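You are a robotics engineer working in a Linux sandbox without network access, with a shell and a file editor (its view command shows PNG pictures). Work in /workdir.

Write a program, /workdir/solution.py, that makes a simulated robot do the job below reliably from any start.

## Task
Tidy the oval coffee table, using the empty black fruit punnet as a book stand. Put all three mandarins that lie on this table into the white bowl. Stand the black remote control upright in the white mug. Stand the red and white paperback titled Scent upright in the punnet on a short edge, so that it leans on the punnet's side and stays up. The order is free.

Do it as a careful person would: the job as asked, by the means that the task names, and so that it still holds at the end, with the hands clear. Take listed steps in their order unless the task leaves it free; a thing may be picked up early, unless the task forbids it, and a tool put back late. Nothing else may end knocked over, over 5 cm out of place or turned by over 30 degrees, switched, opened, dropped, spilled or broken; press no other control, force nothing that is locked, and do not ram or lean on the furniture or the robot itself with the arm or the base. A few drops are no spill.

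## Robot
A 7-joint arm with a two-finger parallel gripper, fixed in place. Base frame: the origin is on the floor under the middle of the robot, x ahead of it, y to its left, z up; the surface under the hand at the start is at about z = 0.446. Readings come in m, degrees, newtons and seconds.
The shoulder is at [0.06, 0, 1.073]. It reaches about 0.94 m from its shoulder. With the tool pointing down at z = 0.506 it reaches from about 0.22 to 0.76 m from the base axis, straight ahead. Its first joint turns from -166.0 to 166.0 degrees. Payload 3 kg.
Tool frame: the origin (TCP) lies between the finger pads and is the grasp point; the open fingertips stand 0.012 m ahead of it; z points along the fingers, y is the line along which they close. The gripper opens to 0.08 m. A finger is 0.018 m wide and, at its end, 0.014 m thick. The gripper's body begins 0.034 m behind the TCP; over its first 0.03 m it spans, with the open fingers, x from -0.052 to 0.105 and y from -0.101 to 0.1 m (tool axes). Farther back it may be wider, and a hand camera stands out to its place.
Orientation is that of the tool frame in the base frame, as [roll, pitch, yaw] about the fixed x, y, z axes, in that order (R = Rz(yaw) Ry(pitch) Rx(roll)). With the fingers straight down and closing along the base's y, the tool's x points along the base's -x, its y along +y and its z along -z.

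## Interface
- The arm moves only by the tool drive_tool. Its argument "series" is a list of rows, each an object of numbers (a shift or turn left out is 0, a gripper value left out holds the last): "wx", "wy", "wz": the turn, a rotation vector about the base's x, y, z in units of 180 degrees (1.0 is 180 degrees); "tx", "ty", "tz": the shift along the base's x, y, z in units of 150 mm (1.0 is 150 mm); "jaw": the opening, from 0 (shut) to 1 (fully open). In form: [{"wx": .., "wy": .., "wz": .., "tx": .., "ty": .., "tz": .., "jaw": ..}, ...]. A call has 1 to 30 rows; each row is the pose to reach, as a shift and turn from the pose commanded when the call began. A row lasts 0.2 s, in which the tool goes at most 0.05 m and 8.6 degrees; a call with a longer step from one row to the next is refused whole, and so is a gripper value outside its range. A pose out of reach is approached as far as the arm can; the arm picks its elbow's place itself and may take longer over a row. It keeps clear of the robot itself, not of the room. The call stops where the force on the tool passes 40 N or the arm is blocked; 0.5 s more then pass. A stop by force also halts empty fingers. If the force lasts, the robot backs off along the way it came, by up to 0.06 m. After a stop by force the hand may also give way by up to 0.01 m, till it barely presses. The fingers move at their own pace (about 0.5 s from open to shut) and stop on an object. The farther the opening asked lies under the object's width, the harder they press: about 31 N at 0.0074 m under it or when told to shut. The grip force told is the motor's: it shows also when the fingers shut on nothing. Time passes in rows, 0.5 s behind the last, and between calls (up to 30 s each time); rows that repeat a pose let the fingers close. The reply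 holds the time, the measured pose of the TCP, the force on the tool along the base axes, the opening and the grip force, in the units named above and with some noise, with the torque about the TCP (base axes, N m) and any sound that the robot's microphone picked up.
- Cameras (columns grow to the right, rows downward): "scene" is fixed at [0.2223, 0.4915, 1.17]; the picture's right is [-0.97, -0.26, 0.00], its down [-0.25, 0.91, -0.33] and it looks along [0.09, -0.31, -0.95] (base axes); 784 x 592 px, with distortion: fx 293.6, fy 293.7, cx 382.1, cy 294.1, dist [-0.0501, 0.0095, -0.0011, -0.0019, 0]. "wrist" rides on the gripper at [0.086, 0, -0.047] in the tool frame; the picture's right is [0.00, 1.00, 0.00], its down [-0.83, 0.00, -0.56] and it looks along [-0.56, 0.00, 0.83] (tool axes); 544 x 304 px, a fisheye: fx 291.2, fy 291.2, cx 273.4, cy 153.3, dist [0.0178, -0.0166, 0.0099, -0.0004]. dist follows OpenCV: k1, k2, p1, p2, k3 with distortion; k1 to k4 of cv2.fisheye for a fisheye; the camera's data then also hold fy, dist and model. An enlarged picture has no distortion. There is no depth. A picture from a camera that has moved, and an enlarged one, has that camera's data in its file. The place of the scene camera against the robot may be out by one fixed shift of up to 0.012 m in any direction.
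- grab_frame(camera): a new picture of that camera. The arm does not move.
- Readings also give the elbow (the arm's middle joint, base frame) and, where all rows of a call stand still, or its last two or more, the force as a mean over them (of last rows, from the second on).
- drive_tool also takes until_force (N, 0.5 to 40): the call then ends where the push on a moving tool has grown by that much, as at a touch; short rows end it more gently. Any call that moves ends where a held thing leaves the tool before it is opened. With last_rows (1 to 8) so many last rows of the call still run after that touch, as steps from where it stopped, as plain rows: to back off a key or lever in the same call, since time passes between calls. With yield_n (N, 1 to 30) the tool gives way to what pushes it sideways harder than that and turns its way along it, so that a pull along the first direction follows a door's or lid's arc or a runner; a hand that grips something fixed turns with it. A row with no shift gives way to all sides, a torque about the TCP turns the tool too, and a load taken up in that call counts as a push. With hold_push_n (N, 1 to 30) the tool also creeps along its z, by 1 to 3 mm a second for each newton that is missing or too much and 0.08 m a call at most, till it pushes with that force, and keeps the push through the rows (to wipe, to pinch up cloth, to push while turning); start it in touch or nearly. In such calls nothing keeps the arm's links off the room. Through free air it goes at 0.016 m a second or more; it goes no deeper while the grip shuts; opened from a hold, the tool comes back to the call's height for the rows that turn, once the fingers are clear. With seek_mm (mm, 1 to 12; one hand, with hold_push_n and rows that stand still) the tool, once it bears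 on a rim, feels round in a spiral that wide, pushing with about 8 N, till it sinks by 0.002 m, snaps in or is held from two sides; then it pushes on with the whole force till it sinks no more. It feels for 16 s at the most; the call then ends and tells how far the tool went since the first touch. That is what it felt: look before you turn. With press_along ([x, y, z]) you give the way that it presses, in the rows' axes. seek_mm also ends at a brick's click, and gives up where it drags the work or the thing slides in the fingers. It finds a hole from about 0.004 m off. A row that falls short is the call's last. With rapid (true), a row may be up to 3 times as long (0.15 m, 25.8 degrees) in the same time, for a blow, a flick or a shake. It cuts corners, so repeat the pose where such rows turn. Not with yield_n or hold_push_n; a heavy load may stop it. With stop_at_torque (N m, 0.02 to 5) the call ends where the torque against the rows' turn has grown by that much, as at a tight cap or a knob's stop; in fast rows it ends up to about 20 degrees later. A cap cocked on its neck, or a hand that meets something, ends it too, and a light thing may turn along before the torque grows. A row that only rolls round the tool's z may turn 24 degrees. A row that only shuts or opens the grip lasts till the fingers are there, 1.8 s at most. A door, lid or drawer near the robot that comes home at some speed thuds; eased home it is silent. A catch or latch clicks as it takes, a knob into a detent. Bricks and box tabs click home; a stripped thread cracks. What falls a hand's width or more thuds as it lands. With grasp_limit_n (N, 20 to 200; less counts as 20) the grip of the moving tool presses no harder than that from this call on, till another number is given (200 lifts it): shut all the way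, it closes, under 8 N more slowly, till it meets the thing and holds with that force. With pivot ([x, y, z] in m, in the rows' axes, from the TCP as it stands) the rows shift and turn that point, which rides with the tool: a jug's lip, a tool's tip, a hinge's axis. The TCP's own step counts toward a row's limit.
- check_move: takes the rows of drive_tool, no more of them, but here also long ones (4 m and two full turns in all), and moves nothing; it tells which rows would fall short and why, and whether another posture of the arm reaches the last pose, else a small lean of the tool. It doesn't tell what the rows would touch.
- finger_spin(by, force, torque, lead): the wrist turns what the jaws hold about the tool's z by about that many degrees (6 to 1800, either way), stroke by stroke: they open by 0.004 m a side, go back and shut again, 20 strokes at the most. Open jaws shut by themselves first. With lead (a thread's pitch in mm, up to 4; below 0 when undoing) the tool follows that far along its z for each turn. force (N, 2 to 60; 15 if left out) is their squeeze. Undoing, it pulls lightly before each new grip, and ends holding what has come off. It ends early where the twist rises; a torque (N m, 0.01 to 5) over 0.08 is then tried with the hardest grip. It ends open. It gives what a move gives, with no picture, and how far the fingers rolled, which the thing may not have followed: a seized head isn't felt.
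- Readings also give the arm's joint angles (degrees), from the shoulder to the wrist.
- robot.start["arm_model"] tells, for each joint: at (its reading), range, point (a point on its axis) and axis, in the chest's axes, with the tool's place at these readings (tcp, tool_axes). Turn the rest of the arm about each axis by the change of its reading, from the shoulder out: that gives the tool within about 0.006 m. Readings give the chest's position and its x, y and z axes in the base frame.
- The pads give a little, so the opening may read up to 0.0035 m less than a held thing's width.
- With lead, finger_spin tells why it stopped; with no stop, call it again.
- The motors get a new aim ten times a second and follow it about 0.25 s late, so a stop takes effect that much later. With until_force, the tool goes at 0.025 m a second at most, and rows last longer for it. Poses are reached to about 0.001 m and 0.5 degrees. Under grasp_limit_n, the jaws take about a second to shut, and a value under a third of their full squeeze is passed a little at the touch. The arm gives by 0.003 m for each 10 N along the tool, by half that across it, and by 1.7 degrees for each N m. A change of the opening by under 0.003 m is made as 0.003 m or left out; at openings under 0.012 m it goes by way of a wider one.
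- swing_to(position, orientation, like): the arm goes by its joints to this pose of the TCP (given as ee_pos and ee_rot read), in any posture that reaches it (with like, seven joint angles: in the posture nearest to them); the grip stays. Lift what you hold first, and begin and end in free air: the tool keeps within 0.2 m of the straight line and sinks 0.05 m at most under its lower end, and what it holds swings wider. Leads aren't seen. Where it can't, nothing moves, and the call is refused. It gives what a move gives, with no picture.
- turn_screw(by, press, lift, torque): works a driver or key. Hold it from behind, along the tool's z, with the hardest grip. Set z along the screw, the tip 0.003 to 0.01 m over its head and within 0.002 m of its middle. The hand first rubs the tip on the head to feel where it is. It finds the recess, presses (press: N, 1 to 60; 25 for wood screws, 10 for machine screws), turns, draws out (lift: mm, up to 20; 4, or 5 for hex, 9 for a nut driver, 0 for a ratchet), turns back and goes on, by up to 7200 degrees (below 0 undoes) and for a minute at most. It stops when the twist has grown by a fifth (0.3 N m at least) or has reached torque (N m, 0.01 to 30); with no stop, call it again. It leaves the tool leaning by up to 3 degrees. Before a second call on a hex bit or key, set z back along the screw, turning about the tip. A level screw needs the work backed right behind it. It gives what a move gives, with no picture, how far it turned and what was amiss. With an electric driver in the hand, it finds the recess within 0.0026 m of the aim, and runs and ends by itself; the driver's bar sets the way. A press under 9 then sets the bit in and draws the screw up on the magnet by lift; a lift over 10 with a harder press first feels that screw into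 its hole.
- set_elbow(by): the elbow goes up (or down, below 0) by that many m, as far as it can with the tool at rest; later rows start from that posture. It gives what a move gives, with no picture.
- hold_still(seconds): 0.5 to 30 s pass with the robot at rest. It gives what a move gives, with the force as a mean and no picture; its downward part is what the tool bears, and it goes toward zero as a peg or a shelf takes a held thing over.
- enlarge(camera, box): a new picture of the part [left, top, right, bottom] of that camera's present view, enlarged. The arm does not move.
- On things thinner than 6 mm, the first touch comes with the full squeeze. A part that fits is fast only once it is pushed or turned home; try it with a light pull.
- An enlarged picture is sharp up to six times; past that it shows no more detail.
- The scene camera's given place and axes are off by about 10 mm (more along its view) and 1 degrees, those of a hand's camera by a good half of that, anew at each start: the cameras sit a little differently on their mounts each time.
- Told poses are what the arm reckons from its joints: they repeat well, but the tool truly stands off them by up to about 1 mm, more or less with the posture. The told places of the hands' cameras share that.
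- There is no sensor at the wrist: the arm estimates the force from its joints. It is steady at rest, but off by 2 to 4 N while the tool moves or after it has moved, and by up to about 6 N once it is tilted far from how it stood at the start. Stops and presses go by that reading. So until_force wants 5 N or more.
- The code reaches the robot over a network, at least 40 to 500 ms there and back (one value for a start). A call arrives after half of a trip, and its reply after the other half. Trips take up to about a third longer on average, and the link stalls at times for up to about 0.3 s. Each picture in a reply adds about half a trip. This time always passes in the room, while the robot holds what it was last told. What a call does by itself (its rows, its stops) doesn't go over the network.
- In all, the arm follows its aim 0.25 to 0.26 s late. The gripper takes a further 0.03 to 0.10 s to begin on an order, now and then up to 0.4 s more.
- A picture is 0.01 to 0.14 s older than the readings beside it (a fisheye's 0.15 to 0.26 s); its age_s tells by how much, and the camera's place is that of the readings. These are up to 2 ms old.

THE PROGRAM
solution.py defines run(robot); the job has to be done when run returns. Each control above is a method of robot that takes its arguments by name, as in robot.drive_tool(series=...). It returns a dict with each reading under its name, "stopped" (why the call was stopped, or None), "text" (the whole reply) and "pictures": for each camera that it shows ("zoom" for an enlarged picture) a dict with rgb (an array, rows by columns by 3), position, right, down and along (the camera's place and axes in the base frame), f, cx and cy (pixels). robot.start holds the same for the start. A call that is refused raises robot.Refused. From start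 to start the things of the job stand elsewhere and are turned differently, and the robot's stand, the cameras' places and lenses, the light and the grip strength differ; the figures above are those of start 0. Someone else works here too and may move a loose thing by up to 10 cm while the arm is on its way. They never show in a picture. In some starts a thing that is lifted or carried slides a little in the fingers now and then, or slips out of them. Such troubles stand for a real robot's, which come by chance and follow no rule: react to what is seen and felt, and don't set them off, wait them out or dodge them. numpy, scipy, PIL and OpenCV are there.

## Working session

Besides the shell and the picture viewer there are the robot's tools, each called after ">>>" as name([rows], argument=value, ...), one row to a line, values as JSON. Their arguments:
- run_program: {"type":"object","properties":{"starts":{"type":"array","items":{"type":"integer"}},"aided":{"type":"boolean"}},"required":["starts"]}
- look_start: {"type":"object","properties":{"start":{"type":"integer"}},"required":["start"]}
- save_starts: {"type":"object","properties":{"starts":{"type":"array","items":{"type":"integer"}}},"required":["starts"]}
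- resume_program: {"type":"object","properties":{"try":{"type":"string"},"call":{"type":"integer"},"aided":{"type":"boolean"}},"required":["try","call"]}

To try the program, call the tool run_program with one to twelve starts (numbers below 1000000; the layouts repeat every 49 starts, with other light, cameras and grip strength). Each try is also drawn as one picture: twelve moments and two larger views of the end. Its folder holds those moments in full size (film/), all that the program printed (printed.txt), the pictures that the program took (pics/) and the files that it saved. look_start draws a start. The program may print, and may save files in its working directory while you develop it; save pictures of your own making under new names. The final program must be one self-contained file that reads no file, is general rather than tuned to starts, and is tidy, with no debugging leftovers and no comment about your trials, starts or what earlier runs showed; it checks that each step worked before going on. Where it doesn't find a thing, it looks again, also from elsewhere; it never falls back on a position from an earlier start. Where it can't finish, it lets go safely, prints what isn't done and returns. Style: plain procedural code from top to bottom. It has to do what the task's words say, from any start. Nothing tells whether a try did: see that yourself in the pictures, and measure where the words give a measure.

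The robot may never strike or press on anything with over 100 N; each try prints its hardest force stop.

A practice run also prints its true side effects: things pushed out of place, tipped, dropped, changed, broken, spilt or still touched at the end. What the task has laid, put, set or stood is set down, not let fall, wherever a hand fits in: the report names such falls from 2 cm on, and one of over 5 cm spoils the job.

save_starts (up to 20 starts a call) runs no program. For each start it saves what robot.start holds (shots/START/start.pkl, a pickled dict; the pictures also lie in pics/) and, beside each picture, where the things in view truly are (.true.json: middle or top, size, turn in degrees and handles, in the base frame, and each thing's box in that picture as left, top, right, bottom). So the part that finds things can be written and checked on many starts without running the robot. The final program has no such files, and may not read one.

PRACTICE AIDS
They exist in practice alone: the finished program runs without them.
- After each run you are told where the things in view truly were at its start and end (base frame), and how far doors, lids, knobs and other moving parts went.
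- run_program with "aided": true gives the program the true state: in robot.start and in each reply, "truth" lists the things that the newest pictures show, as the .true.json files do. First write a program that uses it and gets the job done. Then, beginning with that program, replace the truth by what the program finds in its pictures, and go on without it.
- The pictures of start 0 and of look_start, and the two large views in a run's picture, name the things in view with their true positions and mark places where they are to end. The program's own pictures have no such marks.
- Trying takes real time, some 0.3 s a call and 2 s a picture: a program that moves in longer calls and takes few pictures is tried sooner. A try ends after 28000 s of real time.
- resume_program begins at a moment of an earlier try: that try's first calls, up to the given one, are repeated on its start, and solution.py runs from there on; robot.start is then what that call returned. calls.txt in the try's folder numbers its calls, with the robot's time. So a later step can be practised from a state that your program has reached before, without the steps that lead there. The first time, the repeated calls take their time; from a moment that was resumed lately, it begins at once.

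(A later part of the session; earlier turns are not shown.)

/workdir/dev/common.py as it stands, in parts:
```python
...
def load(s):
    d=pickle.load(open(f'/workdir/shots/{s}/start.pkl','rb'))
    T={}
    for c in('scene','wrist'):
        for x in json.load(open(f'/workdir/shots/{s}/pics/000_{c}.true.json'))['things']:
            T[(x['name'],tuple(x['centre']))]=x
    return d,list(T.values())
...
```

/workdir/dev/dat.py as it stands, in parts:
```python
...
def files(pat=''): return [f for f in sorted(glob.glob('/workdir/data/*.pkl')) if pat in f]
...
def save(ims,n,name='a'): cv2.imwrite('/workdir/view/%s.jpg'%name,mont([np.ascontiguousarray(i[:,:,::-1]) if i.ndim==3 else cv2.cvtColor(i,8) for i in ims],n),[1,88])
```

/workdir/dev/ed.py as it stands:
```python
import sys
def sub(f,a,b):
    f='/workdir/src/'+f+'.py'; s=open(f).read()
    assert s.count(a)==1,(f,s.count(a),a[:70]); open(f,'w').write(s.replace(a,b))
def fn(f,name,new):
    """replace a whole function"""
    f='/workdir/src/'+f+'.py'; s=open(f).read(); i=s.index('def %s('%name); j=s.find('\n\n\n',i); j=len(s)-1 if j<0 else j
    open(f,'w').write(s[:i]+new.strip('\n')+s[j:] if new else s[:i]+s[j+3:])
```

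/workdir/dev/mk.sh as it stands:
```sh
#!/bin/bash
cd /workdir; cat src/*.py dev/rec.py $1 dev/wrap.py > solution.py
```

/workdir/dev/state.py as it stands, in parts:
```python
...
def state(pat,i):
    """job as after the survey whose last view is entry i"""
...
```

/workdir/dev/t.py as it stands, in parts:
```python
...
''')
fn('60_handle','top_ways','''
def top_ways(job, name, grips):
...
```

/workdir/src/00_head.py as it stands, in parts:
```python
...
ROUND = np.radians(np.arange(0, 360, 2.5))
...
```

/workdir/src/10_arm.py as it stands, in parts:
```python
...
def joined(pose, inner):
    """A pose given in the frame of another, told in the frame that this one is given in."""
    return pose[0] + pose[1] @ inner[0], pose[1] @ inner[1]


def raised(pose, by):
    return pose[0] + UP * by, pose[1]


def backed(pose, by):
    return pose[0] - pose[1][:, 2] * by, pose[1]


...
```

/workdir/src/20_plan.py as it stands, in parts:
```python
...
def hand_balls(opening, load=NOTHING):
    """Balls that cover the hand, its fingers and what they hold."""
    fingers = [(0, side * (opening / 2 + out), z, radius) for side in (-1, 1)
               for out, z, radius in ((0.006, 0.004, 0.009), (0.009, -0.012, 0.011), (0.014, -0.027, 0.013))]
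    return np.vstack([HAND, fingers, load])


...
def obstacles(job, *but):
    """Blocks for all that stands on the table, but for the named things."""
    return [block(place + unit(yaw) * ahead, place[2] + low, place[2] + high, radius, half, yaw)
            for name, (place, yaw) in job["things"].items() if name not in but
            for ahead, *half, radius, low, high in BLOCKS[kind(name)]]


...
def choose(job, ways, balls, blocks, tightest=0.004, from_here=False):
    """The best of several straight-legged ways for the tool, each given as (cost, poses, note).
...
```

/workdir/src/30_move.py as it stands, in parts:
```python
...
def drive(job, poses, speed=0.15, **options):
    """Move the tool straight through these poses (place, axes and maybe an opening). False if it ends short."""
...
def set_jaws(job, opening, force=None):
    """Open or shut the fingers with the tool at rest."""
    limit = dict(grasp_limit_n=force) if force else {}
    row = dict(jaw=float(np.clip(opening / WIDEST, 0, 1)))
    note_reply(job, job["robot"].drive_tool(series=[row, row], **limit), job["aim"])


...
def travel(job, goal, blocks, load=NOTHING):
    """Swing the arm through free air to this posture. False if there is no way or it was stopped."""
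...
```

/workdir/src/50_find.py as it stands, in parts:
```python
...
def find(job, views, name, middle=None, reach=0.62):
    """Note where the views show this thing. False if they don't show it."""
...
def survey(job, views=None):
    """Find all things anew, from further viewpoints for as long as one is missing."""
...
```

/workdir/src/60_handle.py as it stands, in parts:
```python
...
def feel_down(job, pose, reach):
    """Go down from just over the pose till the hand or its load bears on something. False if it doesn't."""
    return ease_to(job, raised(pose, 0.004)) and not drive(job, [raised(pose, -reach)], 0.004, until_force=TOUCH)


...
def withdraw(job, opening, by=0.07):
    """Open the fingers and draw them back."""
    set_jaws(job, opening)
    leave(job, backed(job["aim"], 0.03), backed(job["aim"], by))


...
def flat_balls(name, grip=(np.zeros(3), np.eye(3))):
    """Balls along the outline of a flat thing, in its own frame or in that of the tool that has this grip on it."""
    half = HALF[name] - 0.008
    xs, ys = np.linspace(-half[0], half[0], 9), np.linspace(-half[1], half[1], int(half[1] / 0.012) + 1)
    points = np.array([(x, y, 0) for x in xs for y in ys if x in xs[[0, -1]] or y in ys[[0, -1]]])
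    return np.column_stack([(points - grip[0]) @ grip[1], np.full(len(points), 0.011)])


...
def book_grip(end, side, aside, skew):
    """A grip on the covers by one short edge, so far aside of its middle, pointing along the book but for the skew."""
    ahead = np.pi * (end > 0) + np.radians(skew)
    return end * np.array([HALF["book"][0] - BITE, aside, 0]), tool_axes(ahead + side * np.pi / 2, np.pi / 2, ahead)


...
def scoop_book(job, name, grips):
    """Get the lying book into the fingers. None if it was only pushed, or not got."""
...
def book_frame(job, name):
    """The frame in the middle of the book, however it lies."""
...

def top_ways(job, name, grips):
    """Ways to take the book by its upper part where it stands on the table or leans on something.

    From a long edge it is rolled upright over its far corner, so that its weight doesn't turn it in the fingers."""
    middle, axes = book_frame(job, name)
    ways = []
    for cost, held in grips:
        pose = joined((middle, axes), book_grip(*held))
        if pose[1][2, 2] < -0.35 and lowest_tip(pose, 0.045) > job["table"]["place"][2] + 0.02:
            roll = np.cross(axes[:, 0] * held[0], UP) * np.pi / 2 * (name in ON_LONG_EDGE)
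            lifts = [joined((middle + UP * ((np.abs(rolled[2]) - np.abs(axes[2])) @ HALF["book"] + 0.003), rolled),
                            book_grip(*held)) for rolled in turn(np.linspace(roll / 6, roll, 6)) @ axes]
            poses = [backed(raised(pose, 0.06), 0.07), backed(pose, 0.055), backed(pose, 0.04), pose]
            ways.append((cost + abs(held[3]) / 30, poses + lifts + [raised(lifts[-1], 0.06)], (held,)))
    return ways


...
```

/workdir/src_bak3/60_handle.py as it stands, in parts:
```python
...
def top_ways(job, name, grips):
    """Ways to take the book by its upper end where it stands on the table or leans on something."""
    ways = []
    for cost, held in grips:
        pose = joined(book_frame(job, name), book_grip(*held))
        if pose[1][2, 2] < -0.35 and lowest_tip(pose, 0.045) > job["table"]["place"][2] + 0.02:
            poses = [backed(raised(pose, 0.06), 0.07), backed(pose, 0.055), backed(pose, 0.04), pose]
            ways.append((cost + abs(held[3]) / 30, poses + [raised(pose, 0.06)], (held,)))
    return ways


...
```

```bash
cd /workdir; sed -n 18,110p runs/040_start1828/log.txt | cut -c1-200; python - <<'EOF'
import pickle
for r in ('040_start1828',):
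    L=pickle.load(open(f'runs/{r}/log.pkl','rb'))
    for i,e in enumerate(L[:22]):
        print(i,e['tag'],e['pose'][0].round(3),[[v for k,v in x.items() if k in('centre','yaw','tilt')] for x in e['truth'] if x['name'] in('paperback','fruit punnet')])
EOF
```

```text
 TRY book_to_punnet book on spine
   #13 drive 556.9 2  [0.5009, 0.4285, 1.0445] F [1.2, 0.7, 1.1] o 0.045 q [72, 28, -41, 89, 31, 89, 33]  
   #14 swing 558.8 0  [0.5016, 0.4542, 0.8443] F [0.7, 0.1, -0.1] o 0.045 q [73, 40, -36, 105, 57, 56, 68]  
   #15 swing 560.6 0  [0.4841, 0.3045, 0.6835] F [0.2, 0.1, 0.1] o 0.045 q [74, 51, -30, 121, 82, 23, 104]  
  = find book on spine views [5] True 0.81 [0.447 0.256 0.444] 
  ~ book on spine top_ways ('((1, -1, (0.046), 98),)', 'c5.50')
   #18 drive 564.2 5  [0.49, 0.311, 0.5934] F [0.4, -0.5, 1.1] o 0.045 q [69, 65, -24, 108, 90, 21, 99]  
   #19 drive 566.6 8 8 [0.4937, 0.3152, 0.5545] F [1.4, 0.0, 0.4] o 0.045 q [66, 71, -22, 102, 91, 20, 99]  
   #20 drive 568.0 2  [0.4937, 0.3155, 0.5542] F [0.6, 0.9, 0.3] o 0.0161 q [66, 71, -22, 102, 91, 20, 99]  
   #21 drive 572.2 21  [0.4313, 0.232, 0.642] F [1.5, -0.9, -2.0] o 0.0161 q [32, 66, -10, 136, 154, 110, -1]  STOP stopped in row 18: the force on the tool passed its limit at 46 N (the readings are 
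   #22 swing 573.6 0  [0.4196, 0.2188, 0.676] F [2.7, -1.1, -3.0] o 0.0161 q [18, 68, -5, 136, 138, 120, -12]  
   #23 drive 579.4 25  [0.4851, 0.3039, 0.5971] F [-0.6, 0.0, -2.4] o 0.0161 q [34, 60, 4, 102, 147, 6, 16]  
   #24 drive 582.4 11 8 [0.4938, 0.3152, 0.5557] F [0.6, 0.4, -2.8] o 0.0161 q [24, 79, 22, 75, 136, -25, 15]  
   #25 drive 583.8 2  [0.4934, 0.3155, 0.5562] F [0.4, 0.0, -0.3] o 0.046 q [24, 79, 22, 75, 135, -26, 15]  
   #26 drive 585.3 4  [0.4912, 0.3122, 0.5853] F [1.4, 0.1, -1.5] o 0.046 q [23, 73, 21, 81, 136, -25, 16]  
   #27 drive 586.5 2  [0.4876, 0.3076, 0.6262] F [1.5, 0.8, -1.1] o 0.046 q [22, 66, 22, 89, 137, -25, 17]  
STEP book_to_punnet book on spine cpu 2
   #28 drive 587.9 2  [0.4873, 0.3076, 0.6258] F [1.3, 0.5, -0.4] o 0.0801 q [22, 66, 22, 89, 137, -25, 17]  
   #29 swing 589.9 0  [0.6484, 0.4558, 0.7933] F [1.0, -1.2, -0.1] o 0.0801 q [26, 52, 16, 89, 95, 10, 26]  
   #30 swing 591.9 0  [0.5832, 0.5395, 0.9585] F [0.8, 0.4, -1.1] o 0.0801 q [32, 37, 9, 90, 55, 47, 34]  
   #31 swing 593.9 0  [0.5003, 0.429, 1.0447] F [0.7, 1.8, -0.1] o 0.0801 q [38, 22, 1, 91, 16, 83, 42]  
   #34 swing 597.3 0  [0.514, 0.1946, 1.0496] F [1.3, 1.1, 0.0] o 0.0801 q [18, 6, 1, 112, 11, 86, 23]  
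   #37 swing 601.4 0  [0.4834, -0.0425, 1.0487] F [0.5, 0.3, -0.5] o 0.0801 q [5, -3, -10, 123, 0, 86, 2]  
  = find punnet views [6, 7, 8] True 0.83 [0.571 0.58  0.486] err [ 2.2  1.1 -0. ] 179.5
  = find box views [6, 7, 8] True 0.44 [0.537 0.565 0.444] 
  = find book views [6, 7, 8] False 0.20  
  = find upright book views [6, 7, 8] False 0.24  
  = find bowl views [6, 7, 8] True 0.87 [0.719 0.129 0.444] err [ 1.1 -0.2 -0. ]
  = find mug views [6, 7, 8] True 0.71 [0.731 0.288 0.444] err [ 0.9 -1.4 -0. ] 0.9
  = find bottle views [6, 7, 8] True 0.52 [ 0.62  -0.121  0.444] 
  = find vase views [6, 7, 8] True 0.22 [ 0.44  -0.23   0.444] 
  = find mandarin 1 views [6, 7, 8] True 0.68 [0.748 0.114 0.476] err [ 3.4 -2.1  3.1]
  = find mandarin 2 views [6, 7, 8] True 0.67 [0.727 0.152 0.465] err [0.7 0.5 5.6]
  = find mandarin 3 views [6, 7, 8] True 0.70 [0.71  0.116 0.451] err [3.  1.5 1.8]
  = find turned book views [6, 7, 8] False 0.22  
  = find standing book views [6, 7, 8] False 0.23  
  = find book on spine views [6, 7, 8] True 0.86 [0.448 0.256 0.444] 
 TRY book_to_punnet book on spine
   #40 drive 613.6 2  [0.4841, -0.0434, 1.0487] F [0.6, 1.2, -0.7] o 0.045 q [5, -3, -10, 123, 0, 86, 2]  
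   #41 swing 615.8 0  [0.5377, 0.229, 0.852] F [1.4, -1.3, 0.0] o 0.045 q [40, 24, -21, 122, 40, 55, 53]  
   #42 swing 618.0 0  [0.4885, 0.3079, 0.6834] F [1.5, -0.1, -0.8] o 0.045 q [72, 50, -28, 120, 79, 21, 106]  
  = find book on spine views [9] True 0.81 [0.452 0.259 0.444] 
  ~ book on spine top_ways ('((1, -1, (0.046), 98),)', 'c6.30')
   #45 drive 621.6 5  [0.4945, 0.3141, 0.5936] F [0.3, 0.5, 0.8] o 0.045 q [66, 64, -22, 108, 86, 19, 101]  
   #46 drive 624.0 8 8 [0.4986, 0.3186, 0.5542] F [0.9, 0.7, -0.4] o 0.045 q [64, 71, -20, 101, 87, 18, 101]  
   #47 drive 625.4 2  [0.4985, 0.3187, 0.5543] F [0.8, 1.9, 0.6] o 0.0161 q [64, 71, -20, 101, 87, 18, 101]  
   #48 drive 630.4 21  [0.4234, 0.2231, 0.6762] F [3.3, -0.5, -2.7] o 0.0161 q [19, 68, -6, 136, 140, 120, -11]  
   #49 swing 633.6 0  [0.3255, 0.2899, 0.7382] F [1.3, 0.1, -2.2] o 0.0161 q [23, 47, -5, 133, 85, 89, -2]  
   #50 swing 635.8 0  [0.4034, 0.2081, 0.7792] F [0.4, 1.4, -1.6] o 0.0161 q [30, 28, -7, 130, 30, 61, 6]  
   #51 swing 638.0 0  [0.4352, 0.183, 0.76] F [1.2, 2.2, -1.5] o 0.0161 q [44, 36, -8, 120, -20, 67, -2]  
   #52 swing 640.2 0  [0.5413, 0.2826, 0.7888] F [2.0, 1.2, -2.8] o 0.0161 q [56, 44, -8, 111, -71, 73, -10]  
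   #53 swing 642.3 0  [0.5267, 0.5363, 0.8348] F [1.9, 0.3, -3.1] o 0.0161 q [69, 53, -8, 102, -122, 78, -18]  
   #54 swing 643.6 0  [0.5306, 0.5402, 0.7722] F [2.8, 0.3, -3.0] o 0.0161 q [68, 63, -7, 94, -122, 80, -16]  
  = find punnet views [10] False 0.11  
   #57 swing 647.6 0  [0.5357, 0.5005, 0.8186] F [1.6, 0.5, -3.3] o 0.0161 q [56, 46, 2, 103, -106, 62, -53]  
   #58 swing 649.3 0  [0.5208, 0.5073, 0.7881] F [2.5, -0.3, -2.6] o 0.0161 q [44, 45, 12, 101, -94, 47, -83]  
  = find punnet views [11] True 1.02 [0.571 0.578 0.486] err [ 1.8 -0.9 -0. ] 179.7
   #61 swing 652.8 0  [0.5356, 0.5013, 0.8203] F [2.2, 0.1, -3.0] o 0.0161 q [56, 46, 2, 103, -106, 63, -53]  
   #62 swing 654.6 0  [0.5304, 0.5403, 0.7718] F [2.7, 0.6, -2.5] o 0.0161 q [68, 63, -8, 93, -121, 79, -16]  
  ~ punnet punnet_ways ('(-1.5707963267948966, 0)', 'c-0.17')
   #63 drive 655.6 1  [0.5302, 0.5389, 0.7726] F [3.9, 1.2, -2.9] o 0.0161 q [69, 63, -8, 94, -122, 79, -16]  
   #64 drive 659.0 13 8 [0.5307, 0.5386, 0.7089] F [1.8, 1.2, -1.8] o 0.0161 q [68, 73, -7, 85, -121, 80, -15]  
   #65 drive 661.9 10 8 [0.5304, 0.5394, 0.6715] F [1.0, 0.5, 0.3] o 0.0161 q [68, 80, -7, 78, -121, 81, -15]  STOP stopped in row 10: the force on the tool changed by as much as was asked; the comman
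   #66 drive 663.1 2 5.5 [0.5302, 0.5386, 0.6716] F [0.9, 0.7, 0.5] o 0.0161 q [68, 80, -7, 78, -121, 80, -15]  STOP stopped in row 2: the force on the tool changed by as much as was asked; the comman
  = still punnet view 12 0.08 [-0.6  0.4  0. ]
  = still punnet False
   #69 drive 667.8 11  [0.53, 0.5379, 0.7715] F [3.1, -0.1, -2.5] o 0.0161 q [70, 63, -9, 94, -121, 78, -15]  
   #70 swing 668.9 0  [0.5302, 0.5387, 0.7722] F [1.4, 0.6, -3.1] o 0.0161 q [69, 63, -8, 94, -122, 79, -16]  
  = find punnet views [13] False 0.14  
   #73 swing 672.9 0  [0.5351, 0.499, 0.8182] F [2.4, 0.0, -2.1] o 0.0161 q [56, 45, 2, 104, -107, 62, -53]  
   #74 swing 674.6 0  [0.5208, 0.5043, 0.7883] F [1.8, -0.8, -2.7] o 0.0161 q [44, 45, 11, 102, -95, 47, -83]  
  = find punnet views [14] True 0.95 [0.552 0.57  0.486] err [ 1.6 -1.4 -0. ] 179.7
   #77 swing 678.1 0  [0.5344, 0.5, 0.8185] F [1.4, -0.8, -2.7] o 0.0161 q [56, 45, 2, 104, -107, 62, -53]  
   #78 swing 679.9 0  [0.5297, 0.5391, 0.7706] F [3.4, -0.5, -1.9] o 0.0161 q [69, 63, -8, 94, -122, 78, -16]  
   #79 swing 681.2 0  [0.5069, 0.5347, 0.7726] F [3.3, 0.5, -2.0] o 0.0161 q [70, 63, -6, 93, -114, 84, -20]  
  = find punnet views [15] False 0.24  
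   #82 swing 685.1 0  [0.5124, 0.4972, 0.8186] F [2.5, 0.2, -2.7] o 0.0161 q [57, 45, 4, 104, -100, 67, -53]  
   #83 swing 686.7 0  [0.495, 0.4985, 0.7875] F [3.0, -0.6, -3.0] o 0.0161 q [45, 44, 13, 104, -89, 51, -80]  
  = find punnet views [16] True 1.00 [0.552 0.57  0.486] err [ 1.9 -1.4  0. ] 179.7
   #86 swing 690.1 0  [0.5116, 0.4981, 0.8188] F [2.8, -0.1, -2.8] o 0.0161 q [57, 45, 4, 104, -99, 67, -54]  
   #87 swing 691.8 0  [0.5069, 0.5353, 0.7718] F [4.0, 0.1, -2.1] o 0.0161 q [70, 63, -6, 93, -113, 83, -20]  
  ~ punnet punnet_ways ('(-1.5707963267948966, 0)', 'c0.44')
   #88 drive 692.8 1  [0.5069, 0.5353, 0.7722] F [2.4, 1.2, -2.2] o 0.0161 q [71, 63, -6, 93, -113, 83, -20]  
   #89 drive 695.9 13 8 [0.5077, 0.5352, 0.729] F [2.6, 0.3, -1.9] o 0.0161 q [70, 70, -6, 87, -113, 83, -19]  STOP stopped in row 11: the force on the tool changed by as much as was asked; the comman
   #90 drive 697.1 4 5.5 [0.5066, 0.5353, 0.7285] F [3.0, -0.1, -0.4] o 0.0161 q [70, 70, -6, 87, -113, 83, -19]  STOP stopped in row 2: the force on the tool changed by as much as was asked; the comm
   #91 drive 698.9 5  [0.5069, 0.5349, 0.7719] F [3.2, 0.5, -3.1] o 0.0161 q [71, 64, -7, 93, -112, 83, -19]  
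   #92 swing 699.9 0  [0.5065, 0.5353, 0.7722] F [2.4, -0.3, -2.5] o 0.0161 q [70, 63, -6, 93, -113, 84, -20]  
  = find punnet views [17] False 0.25  
   #95 swing 703.9 0  [0.5119, 0.498, 0.8184] F [2.7, 0.4, -3.2] o 0.0161 q [58, 45, 3, 104, -99, 66, -53]  
   #96 swing 705.5 0  [0.4959, 0.4987, 0.7871] F [2.2, 0.2, -2.7] o 0.0161 q [45, 44, 12, 104, -89, 51, -80]  
  = find punnet views [18] True 1.00 [0.547 0.57  0.486] err [ 1.6 -1.4  0. ] 180.0
   #99 swing 708.9 0  [0.5124, 0.4985, 0.8194] F [2.0, -0.5, -3.2] o 0.0161 q [57, 45, 4, 104, -99, 67, -54]  
   #100 swing 710.6 0  [0.5062, 0.5358, 0.7714] F [2.5, 0.1, -3.0] o 0.0161 q [70, 63, -6, 93, -113, 83, -20]  
0 start [ 0.641 -0.202  0.808] [[[0.442, 0.253, 0.508], 52.0, 90], [[0.569, 0.579, 0.53], -171.0, 0]]
1 over [ 0.484 -0.043  1.048] [[[0.442, 0.253, 0.508], 52.0, 90], [[0.569, 0.579, 0.53], -171.0, 0]]
2 over [ 0.484 -0.043  1.048] [[[0.442, 0.253, 0.508], 52.0, 90], [[0.569, 0.579, 0.53], -171.0, 0]]
3 over [0.514 0.195 1.049] [[[0.442, 0.253, 0.508], 52.0, 90], [[0.569, 0.579, 0.53], -171.0, 0]]
4 over [0.501 0.428 1.045] [[[0.442, 0.253, 0.508], 52.0, 90], [[0.569, 0.579, 0.53], -171.0, 0]]
5 look_at:book on spine [0.484 0.304 0.684] [[[0.442, 0.253, 0.508], 52.0, 90], [[0.569, 0.579, 0.53], -171.0, 0]]
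6 over [0.501 0.429 1.045] [[[0.447, 0.256, 0.508], 52.0, 90], [[0.569, 0.579, 0.53], -171.0, 0]]
7 over [0.514 0.194 1.049] [[[0.447, 0.256, 0.508], 52.0, 90], [[0.569, 0.579, 0.53], -171.0, 0]]
8 over [ 0.483 -0.042  1.049] [[[0.447, 0.256, 0.508], 52.0, 90], [[0.569, 0.579, 0.53], -171.0, 0]]
9 look_at:book on spine [0.488 0.308 0.683] [[[0.447, 0.256, 0.508], 52.0, 90], [[0.569, 0.579, 0.53], -171.0, 0]]
10 look_at:punnet [0.53  0.54  0.772] [[[0.556, 0.544, 0.696], 7.0, 90], [[0.569, 0.579, 0.53], -171.0, 0]]
11 look_at:punnet [0.521 0.507 0.788] [[[0.489, 0.463, 0.73], 33.0, 62], [[0.569, 0.579, 0.53], -171.0, 0]]
12 still_there:punnet [0.53  0.538 0.671] [[[0.554, 0.542, 0.595], 9.0, 90], [[0.551, 0.571, 0.53], -178.0, 0]]
13 look_at:punnet [0.53  0.538 0.772] [[[0.554, 0.542, 0.695], 9.0, 90], [[0.55, 0.571, 0.53], -178.0, 0]]
14 look_at:punnet [0.521 0.504 0.788] [[[0.487, 0.459, 0.73], 32.0, 62], [[0.55, 0.571, 0.53], -178.0, 0]]
15 look_at:punnet [0.507 0.535 0.772] [[[0.531, 0.535, 0.696], 2.0, 90], [[0.55, 0.571, 0.53], -178.0, 0]]
16 look_at:punnet [0.495 0.498 0.787] [[[0.456, 0.458, 0.73], 26.0, 63], [[0.55, 0.571, 0.53], -178.0, 0]]
17 look_at:punnet [0.507 0.535 0.772] [[[0.53, 0.536, 0.695], 1.0, 90], [[0.545, 0.571, 0.53], -178.0, 0]]
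18 look_at:punnet [0.495 0.499 0.788] [[[0.456, 0.459, 0.73], 25.0, 63], [[0.545, 0.571, 0.53], -178.0, 0]]
19 over [0.501 0.428 1.045] [[[0.452, 0.259, 0.508], 52.0, 90], [[0.544, 0.57, 0.53], -178.0, 0]]
20 over [0.514 0.196 1.049] [[[0.452, 0.259, 0.508], 52.0, 90], [[0.544, 0.57, 0.53], -178.0, 0]]
21 over [ 0.483 -0.042  1.049] [[[0.452, 0.259, 0.508], 52.0, 90], [[0.544, 0.57, 0.53], -178.0, 0]]
```

```bash
cd /workdir; grep "~ book\|STEP\|passed its\|left the" runs/040_start1828/log.txt | cut -c1-200; python - <<'EOF'
import pickle,glob,numpy as np
np.set_printoptions(precision=3,suppress=True)
import re
for f in sorted(glob.glob('runs/0[2-4]*/log.pkl')):
    try: L=pickle.load(open(f,'rb'))
    except Exception: continue
    txt=open(f.replace('.pkl','.txt')).read() if glob.glob(f.replace('.pkl','.txt')) else ''
    notes=re.findall(r"~ [a-z ]*book[a-z ]* (?:scoop|top)_ways \('\(\((.*?\d)\),? ?[\(\)]",txt.replace('(0.046)','0.046').replace('(-0.046)','-0.046'))
    out=[];prev=''
    for e in L:
        if e['tag']=='look_at:punnet' and 'punnet' not in prev:
            b=[x for x in e['truth'] if x['name']=='paperback']
            if b:
                d=np.array(b[0]['centre'])-e['pose'][0]; out.append((round(1000*np.hypot(*d[:2])),round(-1000*d[2])))
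        prev=e['tag']
    if out: print(f[5:-8],notes,out)
EOF
```

```text
  ~ book on spine top_ways ('((1, -1, (0.046), 98),)', 'c5.50')
   #21 drive 572.2 21  [0.4313, 0.232, 0.642] F [1.5, -0.9, -2.0] o 0.0161 q [32, 66, -10, 136, 154, 110, -1]  STOP stopped in row 18: the force on the tool passed its limit at 46 N (the readings are 
STEP book_to_punnet book on spine cpu 2
  ~ book on spine top_ways ('((1, -1, (0.046), 98),)', 'c6.30')
STEP book_to_punnet book on spine cpu 7
  ~ book on spine top_ways ('((1, -1, (0.046), 98),)', 'c10.23')
STEP book_to_punnet book on spine cpu 7
  ~ book on spine top_ways ('((1, -1, (0.046), 98),)', 'c12.39')
   #216 drive 930.0 21  [0.4917, 0.3039, 0.616] F [1.0, -0.5, -0.7] o 0.0 q [66, 60, -25, 114, 144, 30, 45]  STOP stopped in row 5: the held thing left the tool; the commanded pose is now the measured
STEP book_to_punnet book on spine cpu 2
  ~ book on spine top_ways ('((1, -1, (0.046), 98),)', 'c12.99')
STEP book_to_punnet book on spine cpu 6
  ~ book on spine top_ways None
028_start3 ['-1, -1, -0.046, 0'] [(43, 83)]
028_start37 ['-1, -1, 0, 14'] [(2, 79)]
029_start10 ['-1, 1, -0.046, -42'] [(50, 81)]
029_start12 ['1, -1, 0.046, 28'] [(49, 79)]
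029_start216 ['1, -1, 0, 14'] [(0, 78)]
029_start22 ['1, -1, -0.046, 0'] [(48, 78)]
029_start24 ['-1, -1, -0.046, -14', '-1, -1, 0, 14'] [(0, 78)]
029_start28 ['-1, -1, -0.046, -14'] [(45, 82)]
029_start319 ['-1, -1, 0.046, 28'] [(48, 77)]
029_start371 ['-1, -1, -0.046, -14'] [(45, 83)]
029_start42 ['1, -1, 0.046, 84'] [(47, 75)]
029_start446 ['-1, -1, -0.046, 0'] [(44, 86)]
032_start31 ['-1, -1, -0.046, -14'] [(48, 83)]
033_start24 ['1, -1, 0, 0'] [(1, 76)]
034_start14 ['1, -1, 0.046, 42'] [(47, 75)]
034_start26 ['-1, -1, -0.046, 0'] [(45, 78)]
034_start29 ['-1, -1, 0.046, 84'] [(67, 70)]
034_start319 ['-1, -1, 0.046, 28'] [(49, 78)]
034_start33 ['1, 1, 0.046, 28'] [(47, 81)]
034_start371 ['-1, -1, -0.046, -14'] [(47, 82)]
034_start4 ['-1, -1, -0.046, 0'] [(44, 80)]
034_start40 ['-1, -1, 0.046, 84'] [(47, 77)]
034_start41 ['-1, 1, 0, 14'] [(2, 82)]
034_start47 ['1, -1, 0.046, 84', '1, -1, 0.046, 84', '1, -1, 0.046, 84'] [(52, 74)]
034_start6 ['-1, 1, -0.046, -98'] [(48, 76)]
034_start9 ['-1, -1, -0.046, 0'] [(46, 76)]
038_start1828 ['-1, 1, 0.046, 42'] [(49, 80)]
039_start1828 ['1, 1, 0.046, 42'] [(55, 72)]
040_start1828 ['1, -1, 0.046, 98', '1, -1, 0.046, 98', '1, -1, 0.046, 98', '1, -1, 0.046, 98', '1, -1, 0.046, 98'] [(26, 76), (24, 78), (26, 76)]
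```

```bash
cd /workdir/dev && python - <<'EOF'
from ed import sub, fn
s=open('/workdir/src_bak3/60_handle.py').read(); i=s.index('def top_ways('); j=s.find('\n\n\n',i)
fn("60_handle","top_ways",s[i:j].replace("by its upper end","by its upper part"))
EOF
cat state.py dat.py; cat > /tmp/bk.py <<'EOF'
exec(open('/workdir/dev/state.py').read())
import re
C=[]
for f in sorted(glob.glob('/workdir/runs/0[2-4]*/log.pkl')):
    d=os.path.dirname(f)
    if not os.path.exists(d+'/log.txt'): continue
    txt=open(d+'/log.txt').read()
    notes=re.findall(r"~ [a-z ]*book[a-z ]* (?:scoop|top)_ways \('\(\((.*?\d)\),? ?[\(\)]",txt.replace('(0.046)','0.046').replace('(-0.046)','-0.046'))
    if not notes: continue
    L=pickle.load(open(f,'rb')); prev=''
    for i,e in enumerate(L):
        if e['tag']=='look_at:punnet' and 'punnet' not in prev: C.append((os.path.basename(d),i,eval(notes[-1])))
        prev=e['tag']
print(C, [len(glob.glob('/workdir/runs/%s/pics/*'%c[0])) for c in C])
EOF
python /tmp/bk.py; cat keep.py; ls /workdir/data* | head -5
```

```text
exec(open('/workdir/dev/see.py').read())
import resource
class Stop(Exception): pass
class Rob:
    Refused=KeyError
    def __getattr__(s,n):
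        def f(**k): raise Stop(n)
        return f
def state(pat,i):
    """job as after the survey whose last view is entry i"""
    L=rd(files(pat)[0]); e=L[i]; i%=len(L); st=pickle.load(open('/workdir/shots/0/start.pkl','rb'))
    job={'robot':Rob(),'arm':build_arm(st),'missed':[],'camera slip':e['slip'],'table':e['table'],'things':{}}
    V=[mk(job,x) for x in L[i-2:i+1]]; job['mount']=V[0]['mount']
    if i+1<len(L): job['things']=dict(L[i+1]['things'])
    else: find_missing(job,V)
    note_reply(job,st); job['bowl home']=[x for x in L if 'bowl' in x.get('things',{})][0]['things']['bowl'][0]
    return job,V,L
def mem(): return resource.getrusage(resource.RUSAGE_SELF).ru_maxrss//1024
import sys,glob,pickle,time,runpy,os; sys.path.insert(0,'/workdir/dev')
from common import mont
import numpy as np,cv2
np.set_printoptions(precision=3,suppress=True,linewidth=170)
def files(pat=''): return [f for f in sorted(glob.glob('/workdir/data/*.pkl')) if pat in f]
def rd(f):
    L=pickle.load(open(f,'rb'))
    for e in L: e['pic']['rgb']=cv2.imdecode(np.frombuffer(e['pic']['png'],np.uint8),1)[:,:,::-1].copy()
    return L
def save(ims,n,name='a'): cv2.imwrite('/workdir/view/%s.jpg'%name,mont([np.ascontiguousarray(i[:,:,::-1]) if i.ndim==3 else cv2.cvtColor(i,8) for i in ims],n),[1,88])
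[('028_start3', 55, (-1, -1, -0.046, 0)), ('028_start37', 42, (-1, -1, 0, 14)), ('029_start10', 45, (-1, 1, -0.046, -42)), ('029_start12', 50, (1, -1, 0.046, 28)), ('029_start216', 58, (1, -1, 0, 14)), ('029_start22', 50, (1, -1, -0.046, 0)), ('029_start24', 56, (-1, -1, 0, 14)), ('029_start28', 53, (-1, -1, -0.046, -14)), ('029_start319', 53, (-1, -1, 0.046, 28)), ('029_start371', 77, (-1, -1, -0.046, -14)), ('029_start42', 16, (1, -1, 0.046, 84)), ('029_start446', 50, (-1, -1, -0.046, 0)), ('032_start31', 14, (-1, -1, -0.046, -14)), ('033_start24', 6, (1, -1, 0, 0)), ('034_start14', 50, (1, -1, 0.046, 42)), ('034_start26', 57, (-1, -1, -0.046, 0)), ('034_start29', 46, (-1, -1, 0.046, 84)), ('034_start319', 57, (-1, -1, 0.046, 28)), ('034_start33', 50, (1, 1, 0.046, 28)), ('034_start371', 75, (-1, -1, -0.046, -14)), ('034_start4', 57, (-1, -1, -0.046, 0)), ('034_start40', 50, (-1, -1, 0.046, 84)), ('034_start41', 65, (-1, 1, 0, 14)), ('034_start47', 70, (1, -1, 0.046, 84)), ('034_start6', 50, (-1, 1, -0.046, -98)), ('034_start9', 59, (-1, -1, -0.046, 0)), ('038_start1828', 59, (-1, 1, 0.046, 42)), ('039_start1828', 6, (1, 1, 0.046, 42)), ('040_start1828', 10, (1, -1, 0.046, 98)), ('040_start1828', 24, (1, -1, 0.046, 98)), ('040_start1828', 38, (1, -1, 0.046, 98))] [122, 96, 102, 112, 128, 112, 138, 118, 134, 178, 148, 134, 36, 20, 112, 126, 106, 126, 112, 172, 126, 114, 142, 154, 118, 130, 130, 20, 104, 104, 104]
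# merge each run's log with its pictures into data/
import glob,os,pickle,json,numpy as np
os.makedirs('/workdir/data',exist_ok=True)
for d in sorted(glob.glob('/workdir/runs/*')):
    out='/workdir/data/'+os.path.basename(d)+'.pkl'
    if os.path.exists(out) or not os.path.exists(d+'/log.pkl') or not os.path.exists(d+'/pics'): continue
    L=pickle.load(open(d+'/log.pkl','rb')); F=sorted(f[:-4] for f in glob.glob(d+'/pics/*.png'))
    def rd(b):
        p=json.load(open(b+'.json'))
        for k in('position','right','down','along'): p[k]=np.array(p[k])
        p['png']=open(b+'.png','rb').read(); p['file']=os.path.basename(b); return p
    L[0]['scene']=rd(F[0]); F=F[1:] if 'scene' in F[0] else F[:1]+F
    if len(F)!=len(L): print('mismatch',d,len(F),len(L))
    for e,f in zip(L,F): e['pic']=rd(f)
    pickle.dump(L,open(out,'wb')); print(out,len(L))
020_start108.pkl
020_start164.pkl
020_start216.pkl
020_start24.pkl
020_start271.pkl
```

```bash
cd /workdir; python dev/keep.py; cat >> /tmp/bk.py <<'EOF'
S=[]
for r,i,held in C:
    if not files(r+'.pkl'): print('none',r); continue
    L=pickle.load(open(files(r+'.pkl')[0],'rb')); e=L[i]
    e['pic']['rgb']=cv2.imdecode(np.frombuffer(e['pic']['png'],np.uint8),1)[:,:,::-1].copy()
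    S.append((r,held,e))
pickle.dump(S,open('/tmp/held.pkl','wb'))
ims=[]
for r,held,e in S:
    im=e['pic']['rgb'][:,180:366].copy(); cv2.putText(im,r[:3]+r[9:],(2,12),0,0.45,(255,255,0)); cv2.putText(im,str(held[1:]),(2,28),0,0.45,(255,255,0)); ims.append(im)
save(ims,8)
EOF
python /tmp/bk.py | tail -n +2
```

```text
/workdir/data/035_start47.pkl 2
mismatch /workdir/runs/036_start14 4 3
/workdir/data/036_start14.pkl 3
/workdir/data/038_start1828.pkl 64
/workdir/data/039_start1828.pkl 11
/workdir/data/040_start1828.pkl 53
```

View /workdir/view/a.jpg

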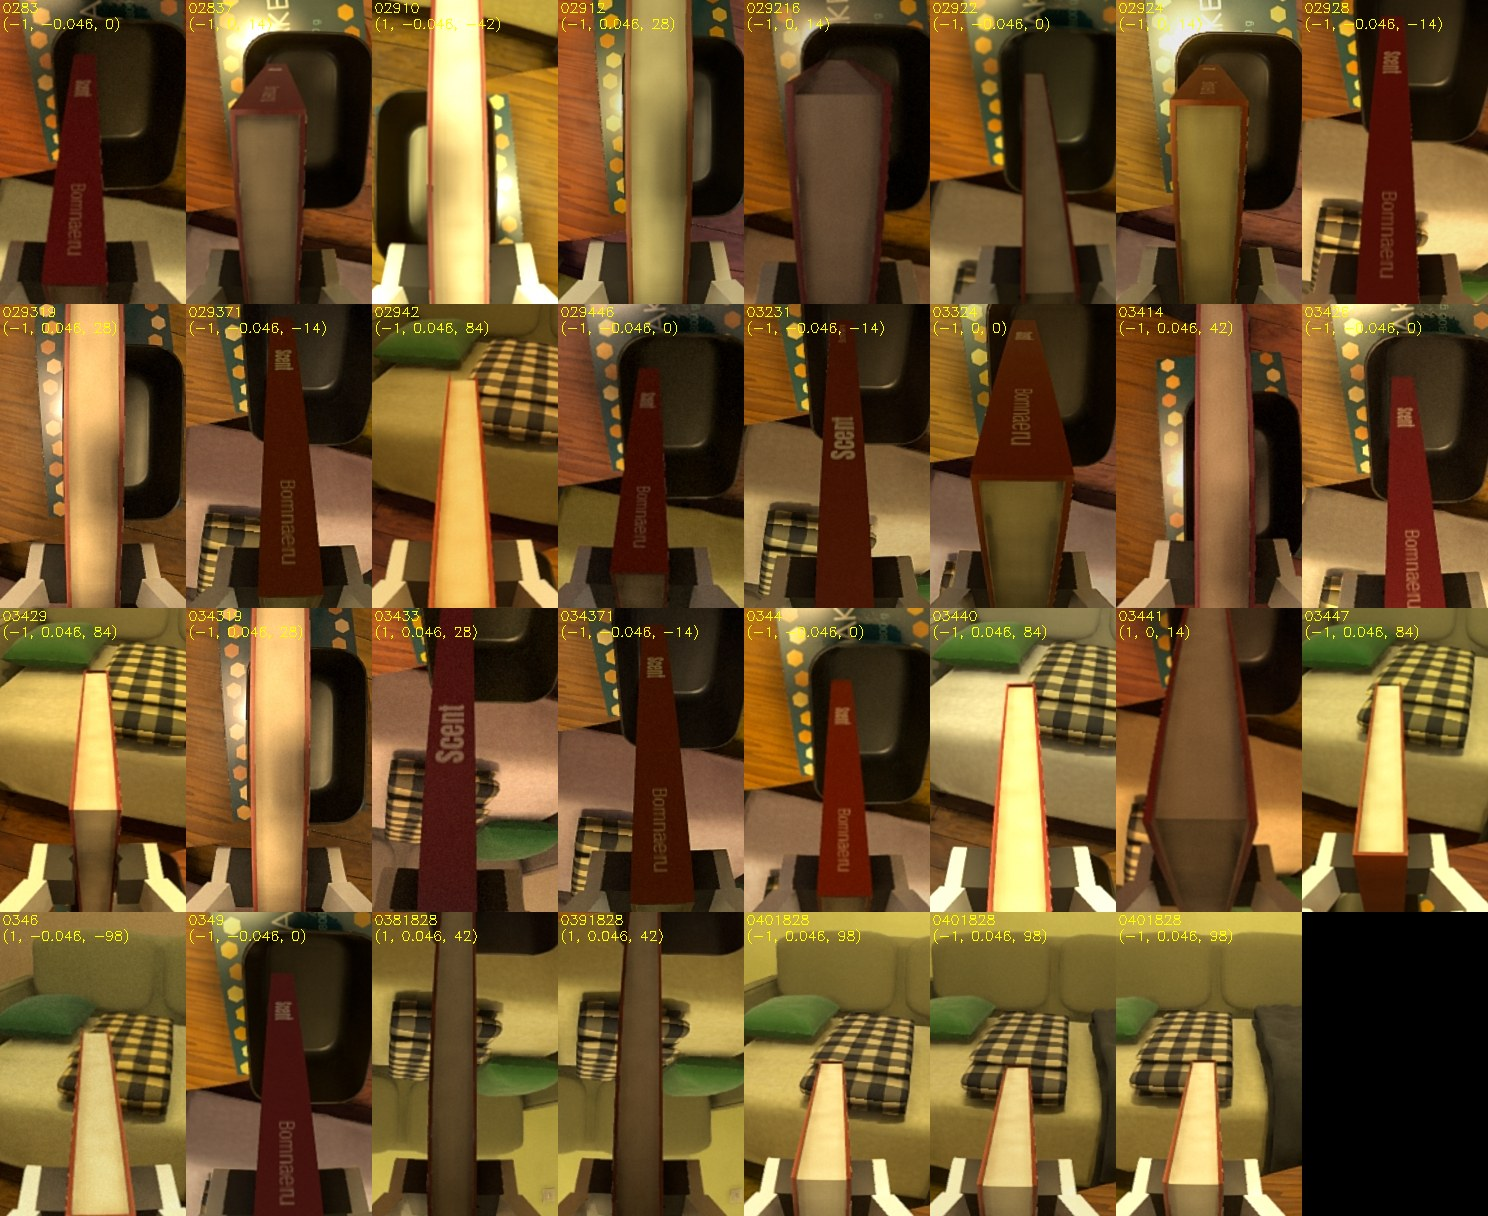

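```bash
cd /workdir/dev && python - <<'EOF'
from ed import sub, fn
sub("60_handle","- place) < 0.005 for place in places)","- place) < 0.025 for place in places)")
EOF
cat > /tmp/x.py <<'EOF'
def before_loop(job):
    survey(job)
    grips=[(0,(e,s,e*0.046,e*k)) for e in (1,-1) for s in (1,-1) for k in (42,56,70)]
    for _ in range(3):
        pick=scoop_book(job,'book',grips)
        if pick: break
        survey(job)
    del job['things']['book']; held=pick['note'][0]; load=flat_balls('book',book_grip(*held))
    drive(job,pick['poses'][4:],0.1)
    ways=[]
    for yaw in ROUND[::6]:
        there=dict(job,things={'book on pages':(job['table']['place'],yaw)})
        pose=joined(book_frame(there,'book on pages'),book_grip(*held))
        ways.append((0,[raised(pose,0.08),raised(pose,0.025),pose,backed(pose,0.07)],yaw))
    plan=choose(job,ways,hand_balls(0.05),obstacles(job))
    travel(job,plan['joints'][0],obstacles(job),load); drive(job,plan['poses'][:2]); feel_down(job,raised(plan['poses'][2],0.02),0.025)
    for o in (0.021,0.028): set_jaws(job,o)
    withdraw(job,0.05); job['things']['book on pages']=job['table']['place'],plan['note']
    print('STEP setup'); survey(job)
EOF
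cd /workdir; python dev/mkres.py 038_start1828 304 /tmp/x.py
```

```text
(no output)
```

>>> resume_program(try="038_start1828", call=304, aided=true)

```text
start 1828: the program crashed; ended at 750 s after 80 calls; force stops 0; side effects: none; picture: runs/041_start1828/film.png
truly, at the start (base frame, m): mandarin middle [0.508, 0.072, 0.464], turned -163.0 degrees; rice bowl middle [0.717, 0.128, 0.472], turned -88.0 degrees; mandarin middle [0.685, -0.005, 0.464], turned -23.0 degrees; television remote middle [0.579, 0.309, 0.452], turned -83.0 degrees; mug middle [0.738, 0.276, 0.49], turned -60.0 degrees; paperback middle [0.336, 0.022, 0.452], turned 100.0 degrees; fruit punnet middle [0.569, 0.579, 0.53], turned -171.0 degrees; mandarin middle [0.361, 0.211, 0.464], turned -112.0 degrees; tied tulip bunch middle [0.461, -0.245, 0.66], turned 173.0 degrees; bottle cap middle [0.62, -0.121, 0.752], turned -37.0 degrees; wine bottle middle [0.62, -0.121, 0.6], turned -37.0 degrees; flower vase middle [0.439, -0.235, 0.541], turned 173.0 degrees
truly, at the end (base frame, m): mandarin middle [0.724, 0.152, 0.483], turned 157.0 degrees; rice bowl middle [0.717, 0.128, 0.472], turned -88.0 degrees; mandarin middle [0.705, 0.115, 0.47], turned -106.0 degrees; television remote middle [0.732, 0.29, 0.531], turned -30.0 degrees; mug middle [0.738, 0.276, 0.49], turned -60.0 degrees; paperback middle [0.349, 0.343, 0.452], turned -162.0 degrees; fruit punnet middle [0.569, 0.579, 0.53], turned -171.0 degrees; mandarin middle [0.743, 0.115, 0.492], turned -15.0 degrees; bottle cap middle [0.62, -0.121, 0.752], turned -37.0 degrees; tied tulip bunch middle [0.461, -0.245, 0.66], turned 173.0 degrees
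truly, parts that move: remote volume down button slides from 0 (shut) to 2 (open) mm: -0 at the start, -0 to -0 on the way, -0 at the end; remote volume up button slides from 0 (shut) to 2 (open) mm: -0 at the start, -0 to -0 on the way, -0 at the end; remote channel down button slides from 0 (shut) to 2 (open) mm: -0 at the start, -0 to -0 on the way, -0 at the end; remote channel up button slides from 0 (shut) to 2 (open) mm: -0 at the start, -0 to -0 on the way, -0 at the end; remote power button slides from 0 (shut) to 2 (open) mm: -0 at the start, -0 to -0 on the way, -0 at the end; remote mute button slides from 0 (shut) to 2 (open) mm: -0 at the start, -0 to -0 on the way, -0 at the end
 cpu 43
Traceback (most recent call last):
  File "solution.py", line 1987, in run
    try: _run(_Logged(robot))
         ~~~~^^^^^^^^^^^^^^^^
  File "solution.py", line 1962, in run
    note_reply(job,robot.hold_still(seconds=0.5)); job['mount']=take_view(job)['mount']; before_loop(job); tried=[]
                                                                                         ~~~~~~~~~~~^^^^^
  File "solution.py", line 1946, in before_loop
    del job['things']['book']; held=pick['note'][0]; load=flat_balls('book',book_grip(*held))
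                                    ~~~~^^^^^^^^
TypeError: 'NoneType' object is not subscriptable
```

```bash
cd /workdir; grep "~\|STOP" runs/041_start1828/log.txt | cut -c1-200; tail -2 runs/041_start1828/calls.txt
```

```text
  ~ book shove_ways ('(3.141592653589793, 0, 0.016)', 'c1.20')
  ~ book shove_ways ('(0, 0, 0)', 'c0.00')
  ~ book shove_ways ('(3.141592653589793, 0, 0)', 'c0.58')
383 749.0 s hold_still
384 749.3 s grab_frame
```

>>> resume_program(try="041_start1828", call=384, aided=true)

```text
start 1828: the program ran to its end; ended at 909 s after 89 calls; force stops 0; side effects: none; picture: runs/042_start1828/film.png
truly, at the start (base frame, m): mandarin middle [0.508, 0.072, 0.464], turned -163.0 degrees; rice bowl middle [0.717, 0.128, 0.472], turned -88.0 degrees; mandarin middle [0.685, -0.005, 0.464], turned -23.0 degrees; television remote middle [0.579, 0.309, 0.452], turned -83.0 degrees; mug middle [0.738, 0.276, 0.49], turned -60.0 degrees; paperback middle [0.336, 0.022, 0.452], turned 100.0 degrees; fruit punnet middle [0.569, 0.579, 0.53], turned -171.0 degrees; mandarin middle [0.361, 0.211, 0.464], turned -112.0 degrees; tied tulip bunch middle [0.461, -0.245, 0.66], turned 173.0 degrees; bottle cap middle [0.62, -0.121, 0.752], turned -37.0 degrees; wine bottle middle [0.62, -0.121, 0.6], turned -37.0 degrees; flower vase middle [0.439, -0.235, 0.541], turned 173.0 degrees
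truly, at the end (base frame, m): mandarin middle [0.724, 0.152, 0.483], turned 157.0 degrees; rice bowl middle [0.717, 0.128, 0.472], turned -88.0 degrees; mandarin middle [0.705, 0.115, 0.47], turned -106.0 degrees; television remote middle [0.732, 0.29, 0.531], turned -30.0 degrees; mug middle [0.738, 0.276, 0.49], turned -60.0 degrees; paperback middle [0.515, 0.069, 0.508], turned 120.0 degrees; fruit punnet middle [0.569, 0.579, 0.53], turned -171.0 degrees; mandarin middle [0.743, 0.115, 0.492], turned -15.0 degrees
truly, parts that move: remote power button slides from 0 (shut) to 2 (open) mm: -0 at the start, -0 to -0 on the way, -0 at the end; remote volume up button slides from 0 (shut) to 2 (open) mm: -0 at the start, -0 to -0 on the way, -0 at the end; remote volume down button slides from 0 (shut) to 2 (open) mm: -0 at the start, -0 to -0 on the way, -0 at the end; remote channel up button slides from 0 (shut) to 2 (open) mm: -0 at the start, -0 to -0 on the way, -0 at the end; remote channel down button slides from 0 (shut) to 2 (open) mm: -0 at the start, -0 to -0 on the way, -0 at the end
setu ['the paperback is not seen standing in the punnet'] cpu 43
```

```bash
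cd /workdir; grep "~\|STOP\|book\|STEP" runs/042_start1828/log.txt | cut -c1-200; grep -B2 -A3 "STEP setup" runs/042_start1828/log.txt | cut -c1-100; python dev/keep.py; python - <<'EOF'
from PIL import Image
import glob
fs=sorted(glob.glob('runs/042_start1828/pics/*_wrist.png'))[-9:]
ims=[Image.open(f) for f in fs]
W=Image.new('RGB',(544*3,304*3))
for i,im in enumerate(ims): W.paste(im,(544*(i%3),304*(i//3)))
W.save('/tmp/a.png')
EOF
```

```text
  = find book views [2, 3, 4] True 0.70 [0.35  0.342 0.444] err [ 1. -1.  0.] 0.1
  = find book views [5] True 0.64 [0.35  0.343 0.444] err [ 1.2  0.4 -0. ] -0.2
  ~ book shove_ways ('(3.141592653589793, 0, 0)', 'c0.96')
  = find book views [6, 7, 8] True 0.70 [0.329 0.336 0.444] err [ 0.8 -0.3  0. ] -0.2
  = find book views [9] True 0.80 [0.325 0.338 0.444] err [-3.1  2.1 -0. ] -0.3
  ~ book scoop_ways ('((-1, 1, -0.046, -56), (0.4886921905584123))', 'c1.48')
   #48 drive 837.1 30 5.5 [0.4759, 0.1388, 0.5608] F [1.4, 0.9, 0.1] o 0.0161 q [75, 77, -30, 124, 25, 2, 97]  STOP stopped in row 27: the force on the tool changed by as much as was asked; the comman
STEP setup
  = find book views [10, 11, 12] False 0.19  
  = find upright book views [10, 11, 12] False 0.23  
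  = find turned book views [10, 11, 12] False 0.23  
  = find standing book views [10, 11, 12] False 0.23  
  = find book on spine views [10, 11, 12] False 0.34  
  = find book on pages views [10, 11, 12] False 0.54  
  = find book views [13, 14, 15] False 0.19  
  = find upright book views [13, 14, 15] False 0.26  
  = find turned book views [13, 14, 15] False 0.19  
  = find standing book views [13, 14, 15] False 0.24  
  = find book on spine views [13, 14, 15] False 0.36  
  = find book on pages views [13, 14, 15] False 0.54  
  = find book views [16, 17, 18] False 0.14  
  = find upright book views [16, 17, 18] False 0.23  
  = find turned book views [16, 17, 18] False 0.19  
  = find standing book views [16, 17, 18] False 0.22  
  = find book on spine views [16, 17, 18] False 0.33  
  = find book on pages views [16, 17, 18] False 0.53  
  = find fallen book views [16, 17, 18] False 0.00  
   #52 drive 843.0 4  [0.4682, 0.1536, 0.5854] F [1.3, 1.0, -0.9] o 0.0499 q [78, 72, -32, 127, 25, 
   #53 drive 844.1 2  [0.4562, 0.1733, 0.6179] F [0.6, 1.6, 1.0] o 0.0499 q [83, 67, -34, 131, 25, 7
STEP setup
   #54 drive 845.5 2  [0.4564, 0.1735, 0.6178] F [0.6, 1.7, 1.1] o 0.0801 q [83, 67, -34, 131, 25, 7
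   #55 swing 847.6 0  [0.5349, 0.1531, 0.8367] F [-0.5, 1.5, -2.2] o 0.0801 q [67, 29, -45, 127, 9, 
   #56 swing 849.7 0  [0.4842, -0.0425, 1.0488] F [0.7, 0.3, -0.5] o 0.0801 q [54, -7, -59, 123, -4,
mismatch /workdir/runs/041_start1828 18 17
/workdir/data/041_start1828.pkl 17
mismatch /workdir/runs/042_start1828 20 19
/workdir/data/042_start1828.pkl 19
```

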